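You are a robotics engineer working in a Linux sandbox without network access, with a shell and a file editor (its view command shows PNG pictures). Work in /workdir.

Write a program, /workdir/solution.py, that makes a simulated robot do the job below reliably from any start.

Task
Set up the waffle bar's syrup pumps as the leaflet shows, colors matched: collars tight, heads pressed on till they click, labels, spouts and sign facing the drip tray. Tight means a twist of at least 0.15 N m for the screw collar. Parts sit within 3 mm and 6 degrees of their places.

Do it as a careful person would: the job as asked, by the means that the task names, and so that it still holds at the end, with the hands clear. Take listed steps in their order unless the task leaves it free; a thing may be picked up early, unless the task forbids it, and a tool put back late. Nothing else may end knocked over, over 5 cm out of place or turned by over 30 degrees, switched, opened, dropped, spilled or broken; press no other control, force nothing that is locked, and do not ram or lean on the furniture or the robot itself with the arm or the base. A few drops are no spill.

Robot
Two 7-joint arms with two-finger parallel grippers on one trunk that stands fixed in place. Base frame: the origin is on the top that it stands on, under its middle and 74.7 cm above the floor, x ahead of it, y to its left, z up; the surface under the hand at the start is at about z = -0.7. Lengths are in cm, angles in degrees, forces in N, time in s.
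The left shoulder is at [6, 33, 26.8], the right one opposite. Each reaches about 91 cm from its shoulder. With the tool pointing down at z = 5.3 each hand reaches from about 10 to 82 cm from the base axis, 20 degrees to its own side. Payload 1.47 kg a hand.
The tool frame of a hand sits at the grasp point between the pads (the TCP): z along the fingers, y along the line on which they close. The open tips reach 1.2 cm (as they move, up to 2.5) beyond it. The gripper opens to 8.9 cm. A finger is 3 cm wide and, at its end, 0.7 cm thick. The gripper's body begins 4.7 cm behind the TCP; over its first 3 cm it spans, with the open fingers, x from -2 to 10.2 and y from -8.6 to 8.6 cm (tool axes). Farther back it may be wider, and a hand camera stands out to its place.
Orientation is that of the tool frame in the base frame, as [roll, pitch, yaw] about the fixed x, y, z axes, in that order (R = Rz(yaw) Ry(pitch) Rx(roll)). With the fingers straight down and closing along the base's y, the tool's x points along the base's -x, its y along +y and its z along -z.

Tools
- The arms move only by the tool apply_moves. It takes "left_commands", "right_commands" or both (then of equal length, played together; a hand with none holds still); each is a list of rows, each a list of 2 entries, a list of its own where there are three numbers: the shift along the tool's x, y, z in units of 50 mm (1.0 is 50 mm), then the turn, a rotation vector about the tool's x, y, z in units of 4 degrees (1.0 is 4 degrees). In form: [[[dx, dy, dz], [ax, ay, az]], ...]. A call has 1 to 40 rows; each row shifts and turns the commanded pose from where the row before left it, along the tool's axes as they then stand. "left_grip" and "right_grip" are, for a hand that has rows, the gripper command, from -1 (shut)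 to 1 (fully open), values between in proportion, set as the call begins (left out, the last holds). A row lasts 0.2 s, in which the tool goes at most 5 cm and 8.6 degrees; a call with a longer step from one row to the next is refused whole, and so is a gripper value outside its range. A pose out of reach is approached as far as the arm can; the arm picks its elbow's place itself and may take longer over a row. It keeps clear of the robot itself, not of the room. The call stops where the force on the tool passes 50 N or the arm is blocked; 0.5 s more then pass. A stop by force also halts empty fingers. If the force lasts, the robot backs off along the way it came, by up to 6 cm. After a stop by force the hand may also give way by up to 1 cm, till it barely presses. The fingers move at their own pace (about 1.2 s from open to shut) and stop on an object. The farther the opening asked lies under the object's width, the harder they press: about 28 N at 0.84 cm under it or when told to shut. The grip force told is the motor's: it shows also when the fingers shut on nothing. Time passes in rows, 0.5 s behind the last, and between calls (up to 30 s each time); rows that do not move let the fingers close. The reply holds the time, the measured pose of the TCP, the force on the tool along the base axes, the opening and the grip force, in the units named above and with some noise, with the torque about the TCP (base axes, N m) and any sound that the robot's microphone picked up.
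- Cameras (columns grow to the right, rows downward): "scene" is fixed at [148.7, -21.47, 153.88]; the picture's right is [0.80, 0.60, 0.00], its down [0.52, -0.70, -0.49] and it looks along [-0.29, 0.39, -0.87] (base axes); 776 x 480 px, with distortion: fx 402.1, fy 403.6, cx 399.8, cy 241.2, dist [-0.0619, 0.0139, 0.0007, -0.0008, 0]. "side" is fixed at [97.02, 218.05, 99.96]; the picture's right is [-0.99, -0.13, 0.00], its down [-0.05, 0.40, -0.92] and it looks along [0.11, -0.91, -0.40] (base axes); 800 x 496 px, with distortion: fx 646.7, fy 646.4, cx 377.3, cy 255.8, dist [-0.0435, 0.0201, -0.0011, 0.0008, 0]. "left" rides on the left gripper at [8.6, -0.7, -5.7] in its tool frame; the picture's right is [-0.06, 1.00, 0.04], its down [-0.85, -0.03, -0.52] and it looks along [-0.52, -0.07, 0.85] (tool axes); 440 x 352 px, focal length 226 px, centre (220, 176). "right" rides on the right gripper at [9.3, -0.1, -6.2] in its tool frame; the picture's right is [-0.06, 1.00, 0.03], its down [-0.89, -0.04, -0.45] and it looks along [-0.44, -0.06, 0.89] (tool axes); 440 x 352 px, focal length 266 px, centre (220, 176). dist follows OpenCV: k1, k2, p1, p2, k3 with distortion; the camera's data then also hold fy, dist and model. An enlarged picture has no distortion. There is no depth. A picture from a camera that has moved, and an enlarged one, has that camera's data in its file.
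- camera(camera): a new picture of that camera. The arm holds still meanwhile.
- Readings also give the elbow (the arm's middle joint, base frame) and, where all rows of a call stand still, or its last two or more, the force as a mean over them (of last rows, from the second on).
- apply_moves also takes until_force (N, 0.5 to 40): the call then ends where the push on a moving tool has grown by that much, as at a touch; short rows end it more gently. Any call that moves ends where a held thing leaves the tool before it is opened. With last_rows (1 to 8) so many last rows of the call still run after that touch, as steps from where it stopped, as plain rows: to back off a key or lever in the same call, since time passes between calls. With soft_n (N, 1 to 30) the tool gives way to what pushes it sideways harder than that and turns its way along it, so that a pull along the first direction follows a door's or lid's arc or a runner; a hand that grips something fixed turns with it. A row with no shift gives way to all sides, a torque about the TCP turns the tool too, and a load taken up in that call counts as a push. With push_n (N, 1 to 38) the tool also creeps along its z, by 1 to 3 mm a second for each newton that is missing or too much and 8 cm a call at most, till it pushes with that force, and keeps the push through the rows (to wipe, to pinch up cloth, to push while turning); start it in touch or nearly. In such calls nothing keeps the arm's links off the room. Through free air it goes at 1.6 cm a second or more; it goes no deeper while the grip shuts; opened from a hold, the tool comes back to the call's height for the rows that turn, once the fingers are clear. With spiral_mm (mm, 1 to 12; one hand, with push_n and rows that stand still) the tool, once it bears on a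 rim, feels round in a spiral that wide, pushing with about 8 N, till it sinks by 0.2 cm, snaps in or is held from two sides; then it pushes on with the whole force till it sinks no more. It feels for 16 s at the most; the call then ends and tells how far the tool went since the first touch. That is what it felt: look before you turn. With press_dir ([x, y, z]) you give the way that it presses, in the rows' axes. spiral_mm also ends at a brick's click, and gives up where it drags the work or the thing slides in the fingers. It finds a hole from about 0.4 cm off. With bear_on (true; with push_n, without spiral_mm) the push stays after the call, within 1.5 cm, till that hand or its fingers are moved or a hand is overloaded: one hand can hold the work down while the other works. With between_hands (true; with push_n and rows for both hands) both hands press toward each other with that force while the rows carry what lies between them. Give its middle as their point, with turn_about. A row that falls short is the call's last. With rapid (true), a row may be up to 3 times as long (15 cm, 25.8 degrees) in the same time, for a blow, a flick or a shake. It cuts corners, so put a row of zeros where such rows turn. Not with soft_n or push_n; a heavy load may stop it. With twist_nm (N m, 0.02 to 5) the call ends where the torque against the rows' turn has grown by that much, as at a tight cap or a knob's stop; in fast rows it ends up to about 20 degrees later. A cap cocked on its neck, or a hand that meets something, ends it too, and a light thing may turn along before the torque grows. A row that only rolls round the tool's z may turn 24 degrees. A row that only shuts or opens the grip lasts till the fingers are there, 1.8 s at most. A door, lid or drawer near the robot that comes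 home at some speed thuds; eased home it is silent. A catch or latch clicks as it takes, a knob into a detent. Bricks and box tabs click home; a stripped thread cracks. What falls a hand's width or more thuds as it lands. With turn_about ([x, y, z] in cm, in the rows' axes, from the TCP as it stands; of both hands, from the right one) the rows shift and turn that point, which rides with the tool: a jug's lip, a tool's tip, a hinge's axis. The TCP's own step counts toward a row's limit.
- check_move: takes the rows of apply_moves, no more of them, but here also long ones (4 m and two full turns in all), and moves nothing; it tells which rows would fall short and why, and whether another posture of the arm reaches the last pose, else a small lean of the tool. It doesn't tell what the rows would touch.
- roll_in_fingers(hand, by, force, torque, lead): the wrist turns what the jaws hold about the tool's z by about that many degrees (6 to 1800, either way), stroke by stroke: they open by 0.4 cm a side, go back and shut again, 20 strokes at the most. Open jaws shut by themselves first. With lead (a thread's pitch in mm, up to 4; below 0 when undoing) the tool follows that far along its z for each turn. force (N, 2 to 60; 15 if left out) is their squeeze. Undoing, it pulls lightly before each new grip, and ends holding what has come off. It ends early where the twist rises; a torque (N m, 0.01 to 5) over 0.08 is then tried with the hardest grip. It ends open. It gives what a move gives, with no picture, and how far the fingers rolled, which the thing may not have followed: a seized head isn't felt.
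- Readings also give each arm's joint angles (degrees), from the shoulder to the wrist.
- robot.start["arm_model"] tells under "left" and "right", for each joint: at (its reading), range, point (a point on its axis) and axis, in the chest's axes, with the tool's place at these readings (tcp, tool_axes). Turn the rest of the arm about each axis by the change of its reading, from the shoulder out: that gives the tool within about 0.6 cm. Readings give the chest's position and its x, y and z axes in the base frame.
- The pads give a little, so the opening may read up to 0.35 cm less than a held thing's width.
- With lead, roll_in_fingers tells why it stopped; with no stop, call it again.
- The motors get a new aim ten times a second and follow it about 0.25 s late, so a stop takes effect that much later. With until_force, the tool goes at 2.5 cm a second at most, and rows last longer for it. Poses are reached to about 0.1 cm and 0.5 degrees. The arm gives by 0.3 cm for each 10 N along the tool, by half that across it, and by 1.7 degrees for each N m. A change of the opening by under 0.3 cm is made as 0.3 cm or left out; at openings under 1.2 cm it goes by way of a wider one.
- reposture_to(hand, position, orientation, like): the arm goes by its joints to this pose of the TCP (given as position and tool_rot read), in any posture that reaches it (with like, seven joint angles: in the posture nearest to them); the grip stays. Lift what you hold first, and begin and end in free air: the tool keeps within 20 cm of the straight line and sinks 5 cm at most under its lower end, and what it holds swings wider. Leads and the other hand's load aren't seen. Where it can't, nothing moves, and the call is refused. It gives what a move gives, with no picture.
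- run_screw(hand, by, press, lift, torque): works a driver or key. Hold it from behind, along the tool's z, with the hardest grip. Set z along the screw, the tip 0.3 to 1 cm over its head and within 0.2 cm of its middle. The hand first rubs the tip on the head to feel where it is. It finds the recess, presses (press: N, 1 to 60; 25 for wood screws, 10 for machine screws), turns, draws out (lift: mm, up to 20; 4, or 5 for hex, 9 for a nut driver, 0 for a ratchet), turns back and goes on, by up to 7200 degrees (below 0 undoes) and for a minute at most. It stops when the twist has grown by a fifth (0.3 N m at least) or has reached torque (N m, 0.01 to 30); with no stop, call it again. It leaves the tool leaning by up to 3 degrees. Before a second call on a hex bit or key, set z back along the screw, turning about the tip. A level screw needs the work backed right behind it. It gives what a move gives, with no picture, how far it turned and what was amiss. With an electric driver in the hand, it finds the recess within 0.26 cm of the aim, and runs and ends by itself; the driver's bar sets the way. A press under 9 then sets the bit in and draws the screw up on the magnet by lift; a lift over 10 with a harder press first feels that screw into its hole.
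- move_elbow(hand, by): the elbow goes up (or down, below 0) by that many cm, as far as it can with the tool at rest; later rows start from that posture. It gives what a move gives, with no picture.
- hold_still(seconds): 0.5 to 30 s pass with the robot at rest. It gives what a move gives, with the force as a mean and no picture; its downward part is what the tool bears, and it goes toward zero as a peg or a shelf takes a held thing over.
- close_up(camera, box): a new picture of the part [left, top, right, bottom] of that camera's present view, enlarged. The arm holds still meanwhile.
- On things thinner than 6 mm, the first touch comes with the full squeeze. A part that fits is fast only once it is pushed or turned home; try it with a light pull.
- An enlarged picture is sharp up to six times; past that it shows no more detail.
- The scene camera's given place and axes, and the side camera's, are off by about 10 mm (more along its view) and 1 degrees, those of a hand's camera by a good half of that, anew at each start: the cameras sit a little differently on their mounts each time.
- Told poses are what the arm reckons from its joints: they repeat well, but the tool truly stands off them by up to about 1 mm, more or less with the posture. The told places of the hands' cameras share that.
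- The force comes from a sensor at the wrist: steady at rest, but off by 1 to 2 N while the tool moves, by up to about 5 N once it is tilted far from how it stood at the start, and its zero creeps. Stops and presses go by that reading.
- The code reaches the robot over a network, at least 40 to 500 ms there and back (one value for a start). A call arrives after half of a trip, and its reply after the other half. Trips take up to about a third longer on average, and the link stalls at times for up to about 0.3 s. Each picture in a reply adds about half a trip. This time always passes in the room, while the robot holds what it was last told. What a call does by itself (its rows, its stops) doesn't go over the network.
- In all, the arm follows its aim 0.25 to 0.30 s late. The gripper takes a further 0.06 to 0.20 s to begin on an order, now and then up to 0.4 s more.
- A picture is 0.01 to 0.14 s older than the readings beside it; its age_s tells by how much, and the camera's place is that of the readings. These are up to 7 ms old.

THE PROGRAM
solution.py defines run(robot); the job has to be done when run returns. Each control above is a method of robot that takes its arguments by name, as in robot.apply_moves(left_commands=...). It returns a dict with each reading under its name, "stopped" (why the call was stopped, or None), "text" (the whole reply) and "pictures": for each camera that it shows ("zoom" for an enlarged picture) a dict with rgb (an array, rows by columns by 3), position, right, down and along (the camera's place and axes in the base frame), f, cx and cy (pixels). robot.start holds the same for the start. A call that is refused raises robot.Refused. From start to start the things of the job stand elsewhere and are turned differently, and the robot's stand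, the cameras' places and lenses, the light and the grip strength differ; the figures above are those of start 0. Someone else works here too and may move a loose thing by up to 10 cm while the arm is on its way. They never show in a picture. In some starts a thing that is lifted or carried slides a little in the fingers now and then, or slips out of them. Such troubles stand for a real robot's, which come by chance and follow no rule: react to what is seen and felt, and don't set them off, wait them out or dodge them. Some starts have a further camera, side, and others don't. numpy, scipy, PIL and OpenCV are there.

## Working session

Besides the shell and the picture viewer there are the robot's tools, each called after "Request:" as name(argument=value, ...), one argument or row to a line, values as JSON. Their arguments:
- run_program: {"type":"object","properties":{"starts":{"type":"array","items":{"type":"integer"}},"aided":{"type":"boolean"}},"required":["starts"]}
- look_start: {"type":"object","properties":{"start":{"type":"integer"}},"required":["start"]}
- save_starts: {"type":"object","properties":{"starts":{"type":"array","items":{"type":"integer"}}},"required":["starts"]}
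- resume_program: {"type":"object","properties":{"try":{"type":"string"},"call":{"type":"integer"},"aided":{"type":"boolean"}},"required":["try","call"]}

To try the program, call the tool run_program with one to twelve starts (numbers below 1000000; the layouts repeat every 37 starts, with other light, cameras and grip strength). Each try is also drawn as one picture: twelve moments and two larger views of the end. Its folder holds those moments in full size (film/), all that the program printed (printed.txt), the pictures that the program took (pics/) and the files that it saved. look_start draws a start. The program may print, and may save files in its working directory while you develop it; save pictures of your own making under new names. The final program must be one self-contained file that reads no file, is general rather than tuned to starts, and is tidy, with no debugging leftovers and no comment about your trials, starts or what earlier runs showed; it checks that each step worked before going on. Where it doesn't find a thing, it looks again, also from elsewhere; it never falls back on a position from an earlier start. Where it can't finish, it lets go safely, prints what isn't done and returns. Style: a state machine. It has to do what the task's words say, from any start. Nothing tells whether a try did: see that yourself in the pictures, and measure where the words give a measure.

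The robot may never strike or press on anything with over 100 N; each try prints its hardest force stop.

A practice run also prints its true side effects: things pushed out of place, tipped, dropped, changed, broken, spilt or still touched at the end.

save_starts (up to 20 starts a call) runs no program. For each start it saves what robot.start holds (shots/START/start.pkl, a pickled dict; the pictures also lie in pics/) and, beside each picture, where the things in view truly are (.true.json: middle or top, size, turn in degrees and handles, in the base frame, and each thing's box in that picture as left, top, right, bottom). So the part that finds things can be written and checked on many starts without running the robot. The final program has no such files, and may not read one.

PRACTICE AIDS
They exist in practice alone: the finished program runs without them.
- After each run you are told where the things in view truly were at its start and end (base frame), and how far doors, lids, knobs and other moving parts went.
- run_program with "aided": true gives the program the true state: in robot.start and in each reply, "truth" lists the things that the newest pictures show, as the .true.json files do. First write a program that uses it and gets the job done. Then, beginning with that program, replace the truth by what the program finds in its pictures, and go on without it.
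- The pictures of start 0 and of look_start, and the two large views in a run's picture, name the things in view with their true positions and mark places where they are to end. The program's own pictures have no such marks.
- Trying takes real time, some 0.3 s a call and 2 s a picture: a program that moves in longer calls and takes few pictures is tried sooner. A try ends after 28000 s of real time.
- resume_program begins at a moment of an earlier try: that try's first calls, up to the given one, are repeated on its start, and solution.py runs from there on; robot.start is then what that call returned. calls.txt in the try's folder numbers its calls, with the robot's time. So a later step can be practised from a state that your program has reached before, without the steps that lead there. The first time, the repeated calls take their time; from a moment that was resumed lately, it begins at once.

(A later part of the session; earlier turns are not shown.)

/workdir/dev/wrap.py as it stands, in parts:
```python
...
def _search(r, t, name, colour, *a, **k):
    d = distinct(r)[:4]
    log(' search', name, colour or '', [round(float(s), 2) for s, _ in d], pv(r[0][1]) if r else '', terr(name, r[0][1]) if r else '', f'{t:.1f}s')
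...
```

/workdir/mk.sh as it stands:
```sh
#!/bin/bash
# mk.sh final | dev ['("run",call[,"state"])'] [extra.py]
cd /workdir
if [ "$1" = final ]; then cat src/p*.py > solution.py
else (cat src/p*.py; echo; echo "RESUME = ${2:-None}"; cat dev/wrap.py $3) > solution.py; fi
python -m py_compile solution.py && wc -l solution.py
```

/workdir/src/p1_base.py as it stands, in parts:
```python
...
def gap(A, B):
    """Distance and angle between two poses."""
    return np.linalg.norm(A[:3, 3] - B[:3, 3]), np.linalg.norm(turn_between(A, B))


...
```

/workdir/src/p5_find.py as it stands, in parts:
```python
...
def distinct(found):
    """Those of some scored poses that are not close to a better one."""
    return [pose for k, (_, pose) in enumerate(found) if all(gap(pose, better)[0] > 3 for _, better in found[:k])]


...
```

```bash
''','''    glow = Glow(views, colour or kind.paint, kind.breadth, alike)
    level, tilt = board[2, 3] - 0.8, 2 * kind.wobble + 0.01
''',
'''            proof = glow.where_seen(carry(pose, kind.spots), things + [Thing(name, kind.shape, pose)] * (name == "crock"))
        witnessed = ramp(sum(view.shows(skin[::len(skin) // 50], []).mean() for view in views), 0.5, 2.5) if areas else 1
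''','''            itself = [Thing(name, kind.shape, pose)] if name == "crock" else []
            proof = glow.where_seen(carry(pose, kind.spots), things + itself)
        few = skin[::len(skin) // 50]
        witnessed = ramp(sum(view.shows(few, []).mean() for view in views), 0.5, 2.5) if areas else 1
''',
'''            found += [settled(guess) for rise in (0.8, 1.6, 2.4) for guess in flat_guesses(views, things, low, high, level + rise)]
    found.sort(key=lambda each: -each[0])
''','''            for rise in (0.8, 1.6, 2.4):
                found += map(settled, flat_guesses(views, things, low, high, level + rise))
    found = best_first(found)
''',
'''            found += [settled(tumbled(kind.shape, pose)) for _, pose in found[:3] for _ in range(12)]
            found.sort(key=lambda each: -each[0])
''','''            found = best_first(found + [settled(tumbled(kind.shape, pose)) for _, pose in found[:3] for _ in range(12)])
''',
'''def distinct(found):
    """Those of some scored poses that are not close to a better one."""
    return [(score, pose) for k, (score, pose) in enumerate(found) if all(gap(pose, better)[0] > 3 for _, better in found[:k])]
''','''def best_first(found):
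    return sorted(found, key=leading, reverse=True)


def distinct(found):
    """Those of some scored poses that are not close to a better one."""
    return [pose for k, (_, pose) in enumerate(found) if all(gap(pose, better)[0] > 3 for _, better in found[:k])]
''',
'''    return pose @ shift(slips[np.argmax(np.interp(slips[:, None, None] + SLITS[:, None] + (-0.15, 0, 0.15), along, stripes).sum((1, 2)))])
''','''    matches = np.interp(slips[:, None, None] + SLITS[:, None] + (-0.15, 0, 0.15), along, stripes).sum((1, 2))
    return pose @ shift(slips[np.argmax(matches)])
''',
'''    shares = [[wears(part.colour or "slate", part.pose @ way, patch, views, things) for patch in patches] for way in ways]
''','''    paint = part.colour or "slate"
    shares = [[wears(paint, part.pose @ way, patch, views, things) for patch in patches] for way in ways]
''')

edit('src/p6_move.py',
'''        self.board, self.things = board, things
        self.cloud = np.vstack([carry(thing.pose, thing.shape.skin) for thing in things])
        self.tree = cKDTree(self.cloud[np.concatenate([np.full(len(thing.shape.skin), thing.shape is not PEDESTAL) for thing in things])])
''','''        skins = [carry(thing.pose, thing.shape.skin) for thing in things]
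        self.board, self.cloud = board, np.vstack(skins)
        self.tree = cKDTree(np.vstack([skin for thing, skin in zip(things, skins) if thing.shape is not PEDESTAL]))
''',
'''        beads = np.stack([spines[:, k] * (1 - share) + spines[:, k + 1] * share for k in range(3) for share in np.linspace(0.16, 1, 7)])
''','''        beads = np.stack([spines[:, k] * (1 - share) + spines[:, k + 1] * share
                          for k in range(3) for share in np.linspace(0.16, 1, 7)])
''',
'''Shape([("vague", rod(a, b, LINK_RADIUS)) for a, b in zip(spine, spine[1:])], [spine], grain=2.5)''',
'''Shape(vague=[rod(a, b, LINK_RADIUS) for a, b in zip(spine, spine[1:])], lines=[spine], grain=2.5)''',
'''            if "left the tool" in str(why_stopped(reply)) or self.width < max(self.held_width - 1.1, self.held_width * 0.4):
''','''            empty = self.width < max(self.held_width - 1.1, self.held_width * 0.4)
            if empty or "left the tool" in str(why_stopped(reply)):
''',
'''            stopped = why_stopped(self.call("reposture_to", pose, hand=self.side, position=list(pose[:3, 3]), like=list(posture),
                                            orientation=list(Rotation.from_matrix(pose[:3, :3]).as_euler("xyz", degrees=True))))
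''','''            angles = Rotation.from_matrix(pose[:3, :3]).as_euler("xyz", degrees=True)
            stopped = why_stopped(self.call("reposture_to", pose, hand=self.side, position=list(pose[:3, 3]),
                                            orientation=list(angles), like=list(posture)))
''',
'''        poses, points, _ = self.chain.forward(np.linspace(start, end, int(np.abs((end - start) * [3, 3, 2, 3, 2, 2, 1]).max() / 10) + 2))
''','''        steps = int(np.abs((end - start) * [3, 3, 2, 3, 2, 2, 1]).max() / 10) + 2
        poses, points, _ = self.chain.forward(np.linspace(start, end, steps))
''',
'''"""The lowest way to a pose from some level up: the poses and postures to swing through between rising and sinking."""''',
'''"""The lowest way to a pose from some level up: the poses and postures to swing through on the way over."""''',
'''@ DOWN for x, y in ((48, 30), (54, 5)) for spin in (180, 90, -90)]''','''@ DOWN
                 for x, y in ((48, 30), (54, 5)) for spin in (180, 90, -90)]''',
'''        pairs = sorted(((a, b) for a in usable for b in usable if a < count <= b < 2 * count and a + b - count >= level),
                       key=lambda pair: pair[0] ** 2 + (pair[1] - count) ** 2)
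''','''        pairs = [(a, b) for a in usable for b in usable if a < count <= b < 2 * count and a + b - count >= level]
        pairs.sort(key=lambda pair: pair[0] ** 2 + (pair[1] - count) ** 2)
''',
'''        picture = self.call("close_up", self.aim, camera=self.side, box=[round(float(v), 2) for v in (*low, *high)])["pictures"]["zoom"]
        return View(picture, self.lens''','''        reply = self.call("close_up", self.aim, camera=self.side, box=[round(float(v), 2) for v in (*low, *high)])
        return View(reply["pictures"]["zoom"], self.lens''')

edit('src/p7_plan.py',
'''"""A way to hold a part: the tool's pose in the part's frame, the width between the pads, and how poor a hold it is."""''',
'''"""A way to hold a part: the tool's pose in the part's frame, the width between the pads, and how poor it is."""''',
'''"""Grasps that close along y with the fingertips at a point, come from above tilted toward x, and are spun about z."""''',
'''"""Grasps that close along y with the tips at a point, come from above tilted toward x, and are spun about z."""''',
'''ALL_ROUND, SQUARE = range''','''def end_pinches(spots, upper):
    """Pinches across the tray or the grate toward its ends, from above and, as far as some height, from below."""
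    return [grasp for x in spots for z, tilt in ((0.4, 0), (upper, 180))
            for grasp in pinches((x, 0, z), 5.4, tilt, abs(x), [0])]


ALL_ROUND, SQUARE = range''',
'''ACROSS = turn(90 * Z)
GRASPS = {''','''ACROSS = turn(90 * Z)

# With these a part can be set at its place.
GRASPS = {''',
'''}
PASSES = {''','''}

# These only serve to lay a part down handier, or to pass it to the other hand.
PASSES = {''',
'''4.5, -4.5) for g in pinches((x, 0, 0.7)''','''4.5, -4.5)
              for g in pinches((x, 0, 0.7)''',
'''[g for x in (5, -5, 7, -7) for g in pinches((x, 0, 0.4), 5.4, cost=abs(x), spins=[0]) + pinches((x, 0, 1.2), 5.4, 180, abs(x), [0])]''','''end_pinches((5, -5, 7, -7), 1.2)''',
'''[g for x in (3, -3, 6, -6) for g in pinches((x, 0, 0.4), 5.4, cost=abs(x), spins=[0]) + pinches((x, 0, 1.1), 5.4, 180, abs(x), [0])]''','''end_pinches((3, -3, 6, -6), 1.1)''',
'''7.5, 9.5) for g in tilted_pinches''','''7.5, 9.5)
               for g in tilted_pinches''',
'''    brush, lean = np.maximum(ramp(bulge_room, 2.2, -0.8), ramp(room, 3.2, 0.5)), angle(np.array(poses)[:, :3, 2], -Z)
''','''    brush, lean = np.maximum(ramp(bulge_room, 2.2, -0.8), ramp(room, 3.2, 0.5)), angle(np.array(poses)[:, :3, 2], -Z)
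''',
'''    return strain(arm, poses + raised + [shift(z=-3) @ pose @ shift(z=-6) for pose in raised], obstacles).reshape(3, -1).max(0)
''','''    drawn_back = [shift(z=-3) @ pose @ shift(z=-6) for pose in raised]
    return strain(arm, poses + raised + drawn_back, obstacles).reshape(3, -1).max(0)
''',
'''                room = min([obstacles.room(hand(width), pose)] + [obstacles.room(hand(width + play), step @ pose) for step in way])
''','''                room = min(obstacles.room(hand(width), pose),
                           *(obstacles.room(hand(width + play), step @ pose) for step in way))
''',
'''"""The cost, the part's pose and the taker's grasp of a way to hand a part over so that it can be set at its place."""
    givers = Obstacles(np.eye(4), [Thing("hand", hand(width + play, whole), inverse(hold)) for play, whole in ((0, False), (1.2, True))])
''','''"""The cost, the part's pose and the taker's grasp of a way to hand a part over so that it can be set in."""
    giving = (hand(width, whole=False), hand(width + 1.2))
    givers = Obstacles(np.eye(4), [Thing("hand", shape, inverse(hold)) for shape in giving])
''',
'''turn((spin + 7) * Z) for yaw in''','''turn((spin + 7) * Z)
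             for yaw in''',
'''            poses = [MEETING @ each @ inverse(frame(take.pose[:3, 3], hold[1, :3] + 0.1 * hold[0, :3], hold[2, :3] - take.pose[:3, 2])) for each in turns]
''','''            between = frame(take.pose[:3, 3], hold[1, :3] + 0.1 * hold[0, :3], hold[2, :3] - take.pose[:3, 2])
            poses = [MEETING @ each @ inverse(between) for each in turns]
''',
'''> 0.9 for miss in failed) for tool in tools]''','''> 0.9 for miss in failed)
              for tool in tools]''',
'''            tight, opening = squeeze(obstacles, tools[i], grasps[i].width, back_along(tools[i]) + [shift(z=2), shift(z=5)])
''','''            way = back_along(tools[i]) + [shift(z=2), shift(z=5)]
            tight, opening = squeeze(obstacles, tools[i], grasps[i].width, way)
''',
'''"""The nearest pose behind a grasp, in the part's frame, down to which the hand can come past the part and other things."""''',
'''"""The nearest pose behind a grasp, in the part's frame, down to which the hand can come past everything."""''',
'''    return max(hovers, key=lambda hover: min(0.3, *(arm.room(obstacles, shift(z=up) @ part.pose @ hover) for up in (0, 3))))
''','''    rooms = [min(0.3, *(arm.room(obstacles, shift(z=up) @ part.pose @ hover) for up in (0, 3))) for hover in hovers]
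    return hovers[np.argmax(rooms)]
''',
'''"""A tool pose with the shut fingertips on top of a part, and the way along which to drag it clear of other things."""''',
'''"""A tool pose with the shut fingertips on top of a part, and the way along which to drag it clear of things."""''',
'''        return (sum(obstacles.room(part.shape, step @ part.pose) + obstacles.room(hand(0), step @ tool, 1.0)
                    + BOARD.distance(carry(inverse(obstacles.board) @ step, sprinkle(part))).min(initial=2) for step in steps)
                - np.linalg.norm(part.middle + way - MEETING[:3, 3]) / 4)
''','''        room = sum(obstacles.room(part.shape, step @ part.pose) + obstacles.room(hand(0), step @ tool, 1.0)
                   + BOARD.distance(carry(inverse(obstacles.board) @ step, sprinkle(part))).min(initial=2)
                   for step in steps)
        return room - np.linalg.norm(part.middle + way - MEETING[:3, 3]) / 4
''',
'''"""Tool poses from which the camera sees these points past the screens, and from another side than in the earlier views."""''',
'''"""Tool poses from which the camera sees points past the screens, from another side than in the earlier views."""''',
'''    costs = 0.5 * strain(arm, tools, obstacles) + np.linalg.norm(places, axis=1) / 7 + 1.5 * ramp(angle(places, Z), 45, 10)
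''','''    costs = 0.5 * strain(arm, tools, obstacles) + np.linalg.norm(places, axis=1) / 7
    costs += 1.5 * ramp(angle(places, Z), 45, 10)
''')

edit('src/p8_job.py',
'''for colour in COLOURS), ("collar", None, 3), ("barrel", None, 3)]''','''for colour in COLOURS),
         ("collar", None, 3), ("barrel", None, 3)]''',
'''SURVEY = [(38''','''
# The left camera's places in a tour of the table, with its bearing and dip; the right camera's mirror them.
SURVEY = [(38''',
'''        return ([thing for thing in self.things if thing not in left_out] + (self.other(self.arm).body() if arms else [])
''','''        return ([thing for thing in self.things if thing not in left_out]
                + (self.other(self.arm).body() if arms else [])
''',
'''        return spots, np.linalg.norm(spots - near, axis=1) / 20 + 4 * ramp(obstacles.tree.query(spots + 2 * Z)[0], 11, 4)
''','''        rooms = obstacles.tree.query(spots + 2 * Z)[0]
        return spots, np.linalg.norm(spots - near, axis=1) / 20 + 4 * ramp(rooms, 11, 4)
''',
'''        self.travel(*plan_looks(self.arm, points, distance, self.obstacles(), self.besides(subject, self.arm.held), earlier, front))
''','''        screens = self.besides(subject, self.arm.held)
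        self.travel(*plan_looks(self.arm, points, distance, self.obstacles(), screens, earlier, front))
''',
'''                with contextlib.suppress(NoWay):
                    self.travel(arm.facing(eye_at((x, (y + offset) * arm.outward, z), (bearing + 2 * offset) * arm.outward, height, 0)))
''','''                eye = eye_at((x, (y + offset) * arm.outward, z), (bearing + 2 * offset) * arm.outward, dip, 0)
                with contextlib.suppress(NoWay):
                    self.travel(arm.facing(eye))
''',
'''for x, y, z, bearing, height in SURVEY''','''for x, y, z, bearing, dip in SURVEY''',
'''        for _, pose in distinct(search("caddy", None, views, [], self.board, [TABLE]))[:4]:''','''        for pose in distinct(search("caddy", None, views, [], self.board, [TABLE]))[:4]:''',
'''            colours = np.vstack([view.colours(wood[view.shows(wood, self.things)]) for view in views if view.lens is lens])
            lens.cast = np.float32(np.median(colours, 0)''','''            colours = [view.colours(wood[view.shows(wood, self.things)]) for view in views if view.lens is lens]
            lens.cast = np.float32(np.median(np.vstack(colours), 0)''',
'''        found = []
        for score, pose in search''','''        found, ghosts = [], [ghost.middle for ghost in self.ghosts if ghost.name == name]
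        for score, pose in search''',
'''sum(np.linalg.norm(ghost.middle - thing.middle) < 2.5 for ghost in self.ghosts if ghost.name == name)''','''sum(np.linalg.norm(ghost - thing.middle) < 2.5 for ghost in ghosts)''',
'''sorted(found, key=lambda each: -each[0])''','''best_first(found)''',
'''for tube in TUBES], "sign": [self.board @ shift(*STAND)]}''','''for tube in TUBES],
                 "sign": [self.board @ shift(*STAND)]}''',
'''        part.pose = frame(pose[:3, 3], part.pose[:3, 0], pose[:3, 2]) if FITTINGS[part.name].spins is ALL_ROUND else pose
''','''        if FITTINGS[part.name].spins is ALL_ROUND:
            pose = frame(pose[:3, 3], part.pose[:3, 0], pose[:3, 2])
        part.pose = pose
''',
'''"""Looks closely at a part from several sides, twice if it lies off the middle; one that isn't there is forgotten."""''',
'''"""Looks closely at a part from several sides, twice if it lies off the middle; one not there is forgotten."""''',
'''        poses = [pose for _, pose in distinct(search("caddy", None, views, others, self.board, areas, [caddy.pose]))[:4]] if areas else [caddy.pose]
        pose, share = max((fit(CADDY, shift(z=self.board[2, 3] - pose[2, 3]) @ pose, views, others, 0.8, (1, 1, 0.001, 0.01, 0.01, 3))
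                           for pose in poses), key=lambda each: each[1])
''','''        poses, slack = [caddy.pose], (1, 1, 0.001, 0.01, 0.01, 3)
        if areas:
            poses = distinct(search("caddy", None, views, others, self.board, areas, poses))[:4]
        fits = [fit(CADDY, shift(z=self.board[2, 3] - pose[2, 3]) @ pose, views, others, 0.8, slack) for pose in poses]
        pose, share = max(fits, key=lambda each: each[1])
''',
'''turn(spin * Z) for x, y, spin in box(range(-10''','''turn(spin * Z)
                  for x, y, spin in box(range(-10''',
'''for colour in COLOURS} for patch in patches]''','''for colour in COLOURS}
                      for patch in patches]''',
'''        views = self.look_round(spot, 5)
''','''        views, areas = self.look_round(spot, 5), [area_round(spot, reach) for reach in (6, 10, 14)]
''',
'''views, [area_round(spot, reach) for reach in (6, 10, 14)], least=''','''views, areas, least=''',
'''        self.place = place = min((each for each in waiting if each.name == waiting[0].name), key=lambda each: each.tries // 3)
''','''        step = [place for place in waiting if place.name == waiting[0].name]
        self.place = place = min(step, key=lambda each: each.tries // 3)
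''',
'''[thing for thing in self.things if (thing.name, thing.colour) == (place.name, place.colour) and thing not in taken]''','''[thing for thing in self.named(place.name) if thing.colour == place.colour and thing not in taken]''',
'''"""Chooses the arm and the grasp: to set the part in, else to lay it down handier, else to hand it over, else to shift it."""''',
'''"""Chooses the arm and the grasp: to set the part in, else to lay it down handier, hand it over or shift it."""''',
'''                yield laying, [(plan_pick(setter, each, GRASPS[part.name], obstacles, [], setting)[0], each.pose) for each in spare]
''','''                yield laying, [(plan_pick(setter, each, GRASPS[part.name], obstacles, [], setting)[0], each.pose)
                               for each in spare]
''',
'''                views = self.look_round(spot, 3, views)
                self.note(place.name, place.colour, 1, views, [area_round(spot, reach) for reach in reaches], [last, place.seat], least)
''','''                views, areas = self.look_round(spot, 3, views), [area_round(spot, reach) for reach in reaches]
                self.note(place.name, place.colour, 1, views, areas, [last, place.seat], least)
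''',
'''        cost, pose, self.grasp = plan_meeting(giver, taker, giver.hold, giver.held_width, self.place, self.obstacles(arms=False))
''','''        obstacles = self.obstacles(arms=False)
        cost, pose, self.grasp = plan_meeting(giver, taker, giver.hold, giver.held_width, self.place, obstacles)
''',
'''        view = taker.shoot(surroundings(part, 2))
        part.pose, share = fit(part.shape, part.pose, [view], self.besides(part), 0.6, (0.2, 0.2, 0.05, 0.3, 0.3, 2), taker.pose)
''','''        view, slack = taker.shoot(surroundings(part, 2)), (0.2, 0.2, 0.05, 0.3, 0.3, 2)
        part.pose, _ = fit(part.shape, part.pose, [view], self.besides(part), 0.6, slack, taker.pose)
''',
'''            costs = cramps + strain_up_to(CRUISE, arm, tools, obstacles) + [9 * ramp(arm.room(obstacles, each), 2, 1) for each in tools]
''','''            costs = cramps + strain_up_to(CRUISE, arm, tools, obstacles)
            costs += [9 * ramp(arm.room(obstacles, each), 2, 1) for each in tools]
''',
'''        arm = self.arm
        if "blocked" in str(arm.line(shift(z=-0.6 - arm.height(self.obstacles(), arm.aim)) @ arm.aim, 0.2, until_force=4)):
''','''        arm = self.arm
        stopped = arm.line(shift(z=-0.6 - arm.height(self.obstacles(), arm.aim)) @ arm.aim, 0.2, until_force=4)
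        if "blocked" in str(stopped):
''',
'''            reply = arm.call("roll_in_fingers", hand=arm.side, by=by, force=15, torque=TWIST if by > 0 else 3 * TWIST, lead=3 * np.sign(by))
''','''            torque, lead = (TWIST, PITCH) if by > 0 else (3 * TWIST, -PITCH)
            reply = arm.call("roll_in_fingers", hand=arm.side, by=by, force=15, torque=torque, lead=lead)
''',
'''TRIES, TWIST = 9, 0.25''','''TRIES = 9

# The collars' twist in N m, with a margin over what counts as tight, and their thread's pitch in mm.
TWIST, PITCH = 0.25, 3''',
'''        others = self.besides(part)
        score, part.pose = search(part.name, part.colour, views, others, self.board, (), [part.pose, placed(part.pose, place.seat[:3, 3])])[0]
''','''        others, guesses = self.besides(part), [part.pose, placed(part.pose, place.seat[:3, 3])]
        score, part.pose = search(part.name, part.colour, views, others, self.board, (), guesses)[0]
''',
'''            pose, share = fit(place.part.shape, place.part.pose, views, self.besides(place.part), 0.6, (0.2, 0.2, 0.2, 1, 1, 5))
            hidden = place.name in ("tray", "barrel")
            place.done = hidden or share > 0.15 and place.part.shape.stray(pose, place.part.pose) < 0.5
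''','''            part, hidden = place.part, place.name in ("tray", "barrel")
            pose, share = fit(part.shape, part.pose, views, self.besides(part), 0.6, (0.2, 0.2, 0.2, 1, 1, 5))
            place.done = hidden or share > 0.15 and part.shape.stray(pose, part.pose) < 0.5
''')
E
PYTHONPATH=. python tmp/e1.py && awk 'length>120 {print FILENAME":"FNR":"$0}' src/*.py; grep -n "obstacles\.things\|\.things" src/p7_plan.py dev/wrap.py | head; cat dev/wrap.py | head -120
```

```text
dev/wrap.py:94:            for t in job.things:
dev/wrap.py:97:    for t in job.things: t.__dict__.setdefault('gone', False)


# ================= DEV WRAPPER (not part of the final program) =================
import pickle, os, sys, time, traceback, copy
np.set_printoptions(precision=2, suppress=True, linewidth=220)
MID = dict(caddy=(3.75,-3.85,1.9), tray=(0,0,.9), grate=(0,0,.7), sign=(0,0,5), crock=(0,0,4.5), barrel=(0,0,5.1), collar=(0,0,.8), head=(0,-2,1.25), leaflet=(0,0,13.25))
class Dev: fits = []; n = 0; out = None; truth = {}; job = None; t0 = time.time(); pics = 0
def log(*a):
    print(f'{Dev.n:4d}', *a, file=Dev.out or sys.stdout, flush=True)
def pv(T): return f"{T[:3,3].round(2)} z{T[:3,2].round(2)} yaw{np.degrees(np.arctan2(T[1,0],T[0,0])):.1f}"
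def terr(name, pose):
    m = carry(pose, np.array(MID[name], float))
    ts = [t for t in Dev.truth.values() if t['name'].split()[-1] == name]
    if not ts: return ''
    t = min(ts, key=lambda t: np.linalg.norm(m - t['centre']))
    return f"ERR{(m - t['centre']).round(2)} tilt {angle(pose[:3,2], Z):.1f}/{t['tilt']} yaw {t['yaw']}"
class Recorder:
    def __init__(self, robot):
        self._r, self.start, self.Refused = robot, robot.start, robot.Refused
        self._k = 0; self._dump(('start', {}, robot.start))
    def _dump(self, item):
        name, kw, r = item
        if isinstance(r, dict):
            self._rd = {**self.__dict__.get('_rd', {}), **{k: v for k, v in r.items() if k.startswith(('left_', 'right_'))}}; r = {**self._rd, **r}
        if isinstance(r, dict) and r.get('pictures'):
            r = dict(r); r['pictures'] = {k: {**p, 'rgb': cv2.imencode('.jpg', np.ascontiguousarray(p['rgb']), [cv2.IMWRITE_JPEG_QUALITY, 98, cv2.IMWRITE_JPEG_SAMPLING_FACTOR, cv2.IMWRITE_JPEG_SAMPLING_FACTOR_444])[1]} for k, p in r['pictures'].items()}
        with open('calls.pkl', 'ab') as f: pickle.dump((Dev.n, name, kw, r), f)
    def __getattr__(self, name):
        if name.startswith('_'): raise AttributeError(name)
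        def call(**kw):
            Dev.n += 1
            opts = {k: (np.round(v, 2).tolist() if not isinstance(v, str) else v) for k, v in kw.items() if 'commands' not in k and k not in ('box', 'like', 'camera', 'hand', 'position', 'orientation')}
            try: r = getattr(self._r, name)(**kw)
            except self.Refused as e:
                log('   REFUSED', name, opts, np.round(kw.get('position', 0), 1), np.round(kw.get('like', 0)), e); self._dump((name, kw, str(e))); raise
            self._dump((name, kw, r))
            if name == 'close_up':
                Dev.pics += 1; Dev.truth = dict(enumerate(r.get('truth') or []))
                log('   .pic', kw['camera'])
            else:
                side = kw.get('hand') or ('left' if 'left_commands' in kw else 'right')
                extra = {k: v for k, v in r.items() if k not in ('pictures','text','truth','t','chest position','chest axes','arm_model') and not k.startswith(('left_','right_')) and 'joints allow' not in k and v is not None and k != 'stops so far'}
                extra = {k: (v.split('hand): ')[-1].split('; the comm')[0].replace('the force on the tool changed by as much as was asked', 'TOUCH') if isinstance(v, str) else v) for k, v in extra.items() if not k.startswith('stopped in')}
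                if name != 'check_move': log('   ' + ('!' if extra or set(opts) - {side + '_grip', 'until_force'} else '.') + side[0], name[:5], len(kw.get(side + '_commands', [])), opts or '', r.get(side + '_position'), r.get(side + '_tool_rot'), 'F', r.get(side + '_force'), 'w', r.get(side + '_gripper_width'), extra or '')
            return r
        return call
def snapshot(job, name):
    st = dict(name=name, n=Dev.n)
    shapes = {id(k.shape): n for n, k in KINDS.items()}; shapes[id(HOLDERS)] = 'holders'
    class P(pickle.Pickler):
        def persistent_id(self, o):
            if isinstance(o, Shape) and id(o) in shapes: return ('shape', shapes[id(o)])
            if o is job.robot: return ('robot', 0)
            if o is job.arms[0].readings: return ('readings', 0)
            if isinstance(o, View): return ('view', (getattr(o, 'n', 0), job.arms[1].lens is o.lens))
            if isinstance(o, Fitting): return ('fitting', [n for n, f in FITTINGS.items() if f is o][0])
    import types; m = sys.modules.setdefault(Arm.__module__, types.ModuleType(Arm.__module__)); m.__dict__.update({k: globals()[k] for k in ('Thing','Lens','Arm','Chain','Place','Grasp','Shape','Imprint')})
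    import io; b = io.BytesIO(); P(b).dump(job.__dict__); st['job'] = b.getvalue()
    with open('states.pkl', 'ab') as f: pickle.dump(st, f)
def records(path):
    out = []
    with open(path, 'rb') as f:
        while True:
            try: out.append(pickle.load(f))
            except Exception: return out
            if isinstance(out[-1], tuple) and isinstance(out[-1][3], dict) and 'left_position' not in out[-1][3]:
                out[-1][3].update({k: v for k, v in [o for o in out[:-1] if isinstance(o[3], dict)][-1][3].items() if k.startswith(('left_', 'right_'))})
def decode(r):
    if isinstance(r, dict) and r.get('pictures'):
        r = dict(r); r['pictures'] = {k: {**p, 'rgb': cv2.imdecode(p['rgb'], 1)} for k, p in r['pictures'].items()}
    return r
def view_of(rec, arm):
    n, name, kw, r = rec; r = decode(r); side = kw['camera']
    v = View(r['pictures']['zoom'], arm.lens, arm.mount, r[side+'_gripper_width']); v.n = n; v.truth = r.get('truth'); return v
def restore(folder, n, robot, readings):
    import io
    st = [s for s in records(folder + '/states.pkl') if s['n'] <= n]
    st = [s for s in st if s['n'] == st[-1]['n']][0]
    calls = {c[0]: c for c in records(folder + '/calls.pkl')}; views = []
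    class U(pickle.Unpickler):
        def find_class(self, module, name):
            return globals()[name] if name in ('Thing','Lens','Arm','Chain','Place','Grasp','Shape','Imprint') else super().find_class(module, name)
        def persistent_load(self, p):
            k, v = p
            if k == 'view':
                if v[0] not in calls: return None
                views.append((View.__new__(View), v)); return views[-1][0]
            return {'shape': lambda: HOLDERS if v == 'holders' else KINDS[v].shape, 'robot': lambda: robot, 'readings': lambda: readings, 'fitting': lambda: FITTINGS[v]}[k]()
    job = Job.__new__(Job); job.__dict__.update(U(io.BytesIO(st['job'])).load())
    for v, (k, left) in views: v.__dict__.update(view_of(calls[k], job.arms[int(left)]).__dict__)
    for arm in job.arms:
        if not hasattr(arm.chain, 'shy'):
            arm.chain.shy = 24.0
            for t in job.things:
                if t.name == 'leaflet': arm.chain.mind(t)
    job.__dict__.setdefault('seeks', 0)
    for t in job.things: t.__dict__.setdefault('gone', False)
    Dev.job = job
    return job, st
def spy(owner, name, after):
    f = owner[name] if isinstance(owner, dict) else getattr(owner, name)
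    def g(*a, **k):
        t = time.process_time(); r = f(*a, **k); after(r, time.process_time() - t, *a, **k); return r
    if isinstance(owner, dict): owner[name] = g
    else: setattr(owner, name, g)
def state_spy(name):
    f = getattr(Job, name)
    def g(self):
        log(f'== {name} [{self.place and self.place.title}] {self.arm.side} {time.time() - Dev.t0:.0f}s')
        if Dev.out: snapshot(self, name)
        try: return f(self)
        except Trouble as e: log('TROUBLE', e); raise
        except Exception as e: log('TROUBLE EXC', traceback.format_exc()); raise
    setattr(Job, name, g)
for _n in 'survey read_labels choose seek trace locate plan pick carry_over insert tighten press check recover finish hand_over put_down inspect take_stock aim_spout nudge'.split():
    if hasattr(Job, _n): state_spy(_n)
def _search(r, t, name, colour, *a, **k):
    d = distinct(r)[:4]
    log(' search', name, colour or '', [round(float(s), 2) for s, _ in d], pv(r[0][1]) if r else '', terr(name, r[0][1]) if r else '', f'{t:.1f}s')
spy(globals(), 'search', _search)
```

```bash
cd /workdir && grep -n "distinct" dev/*.py | cut -c1-140; python - <<'E'
import re
p='dev/wrap.py'; s=open(p).read()
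s=s.replace("def _search(r, t, name, colour, *a, **k):\n    d = distinct(r)[:4]","def distinct2(found): return [(s, p) for k, (s, p) in enumerate(found) if all(gap(p, b)[0] > 3 for _, b in found[:k])]\ndef _search(r, t, name, colour, *a, **k):\n    d = distinct2(r)[:4]")
open(p,'w').write(s)
p='dev/t_sur.py'; s=open(p).read(); open(p,'w').write(s.replace('distinct(','distinct2('))
E
(OMP_NUM_THREADS=1 timeout 570 python -m dev.fake 9 2>&1 | tail -5 & OMP_NUM_THREADS=1 timeout 500 python -m dev.fake 10 2>&1 | tail -5; wait); diff <(grep -v "==" tmp/fake9_before.txt | sed 's/[0-9.]*s$//') <(grep -v "==" runs/000_fake9/trace.txt| sed 's/[0-9.]*s$//') | head -8 | cut -c1-200; grep -c TROUBLE runs/000_fake9/trace.txt runs/000_fake10/trace.txt
```

```text
dev/t_or.py:10:        f=distinct(search(k,'orange',V,T,job.board,TABLE))
dev/t_sur.py:11:        f=old(name,colour,*a,**k); S[name,colour]=distinct(sorted(S.get((name,colour),[])+f,key=lambda e:-e[0])); return f
dev/wrap.py:118:    d = distinct(r)[:4]
The syrup pumps are set up.
mem 247 calls 616 pics 188 real 125s cpu 125s
The syrup pumps are set up.
mem 249 calls 639 pics 194 real 127s cpu 126s
runs/000_fake9/trace.txt:0
runs/000_fake10/trace.txt:0
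```

```bash
cd /workdir && ./mk.sh final && cp -r src old/src_v2_run034 && cp solution.py old/final_034.py && python -c "import solution" && tail -5 solution.py
```

```text
1985 solution.py
            self.park()


def run(robot):
    Job(robot).run()
```

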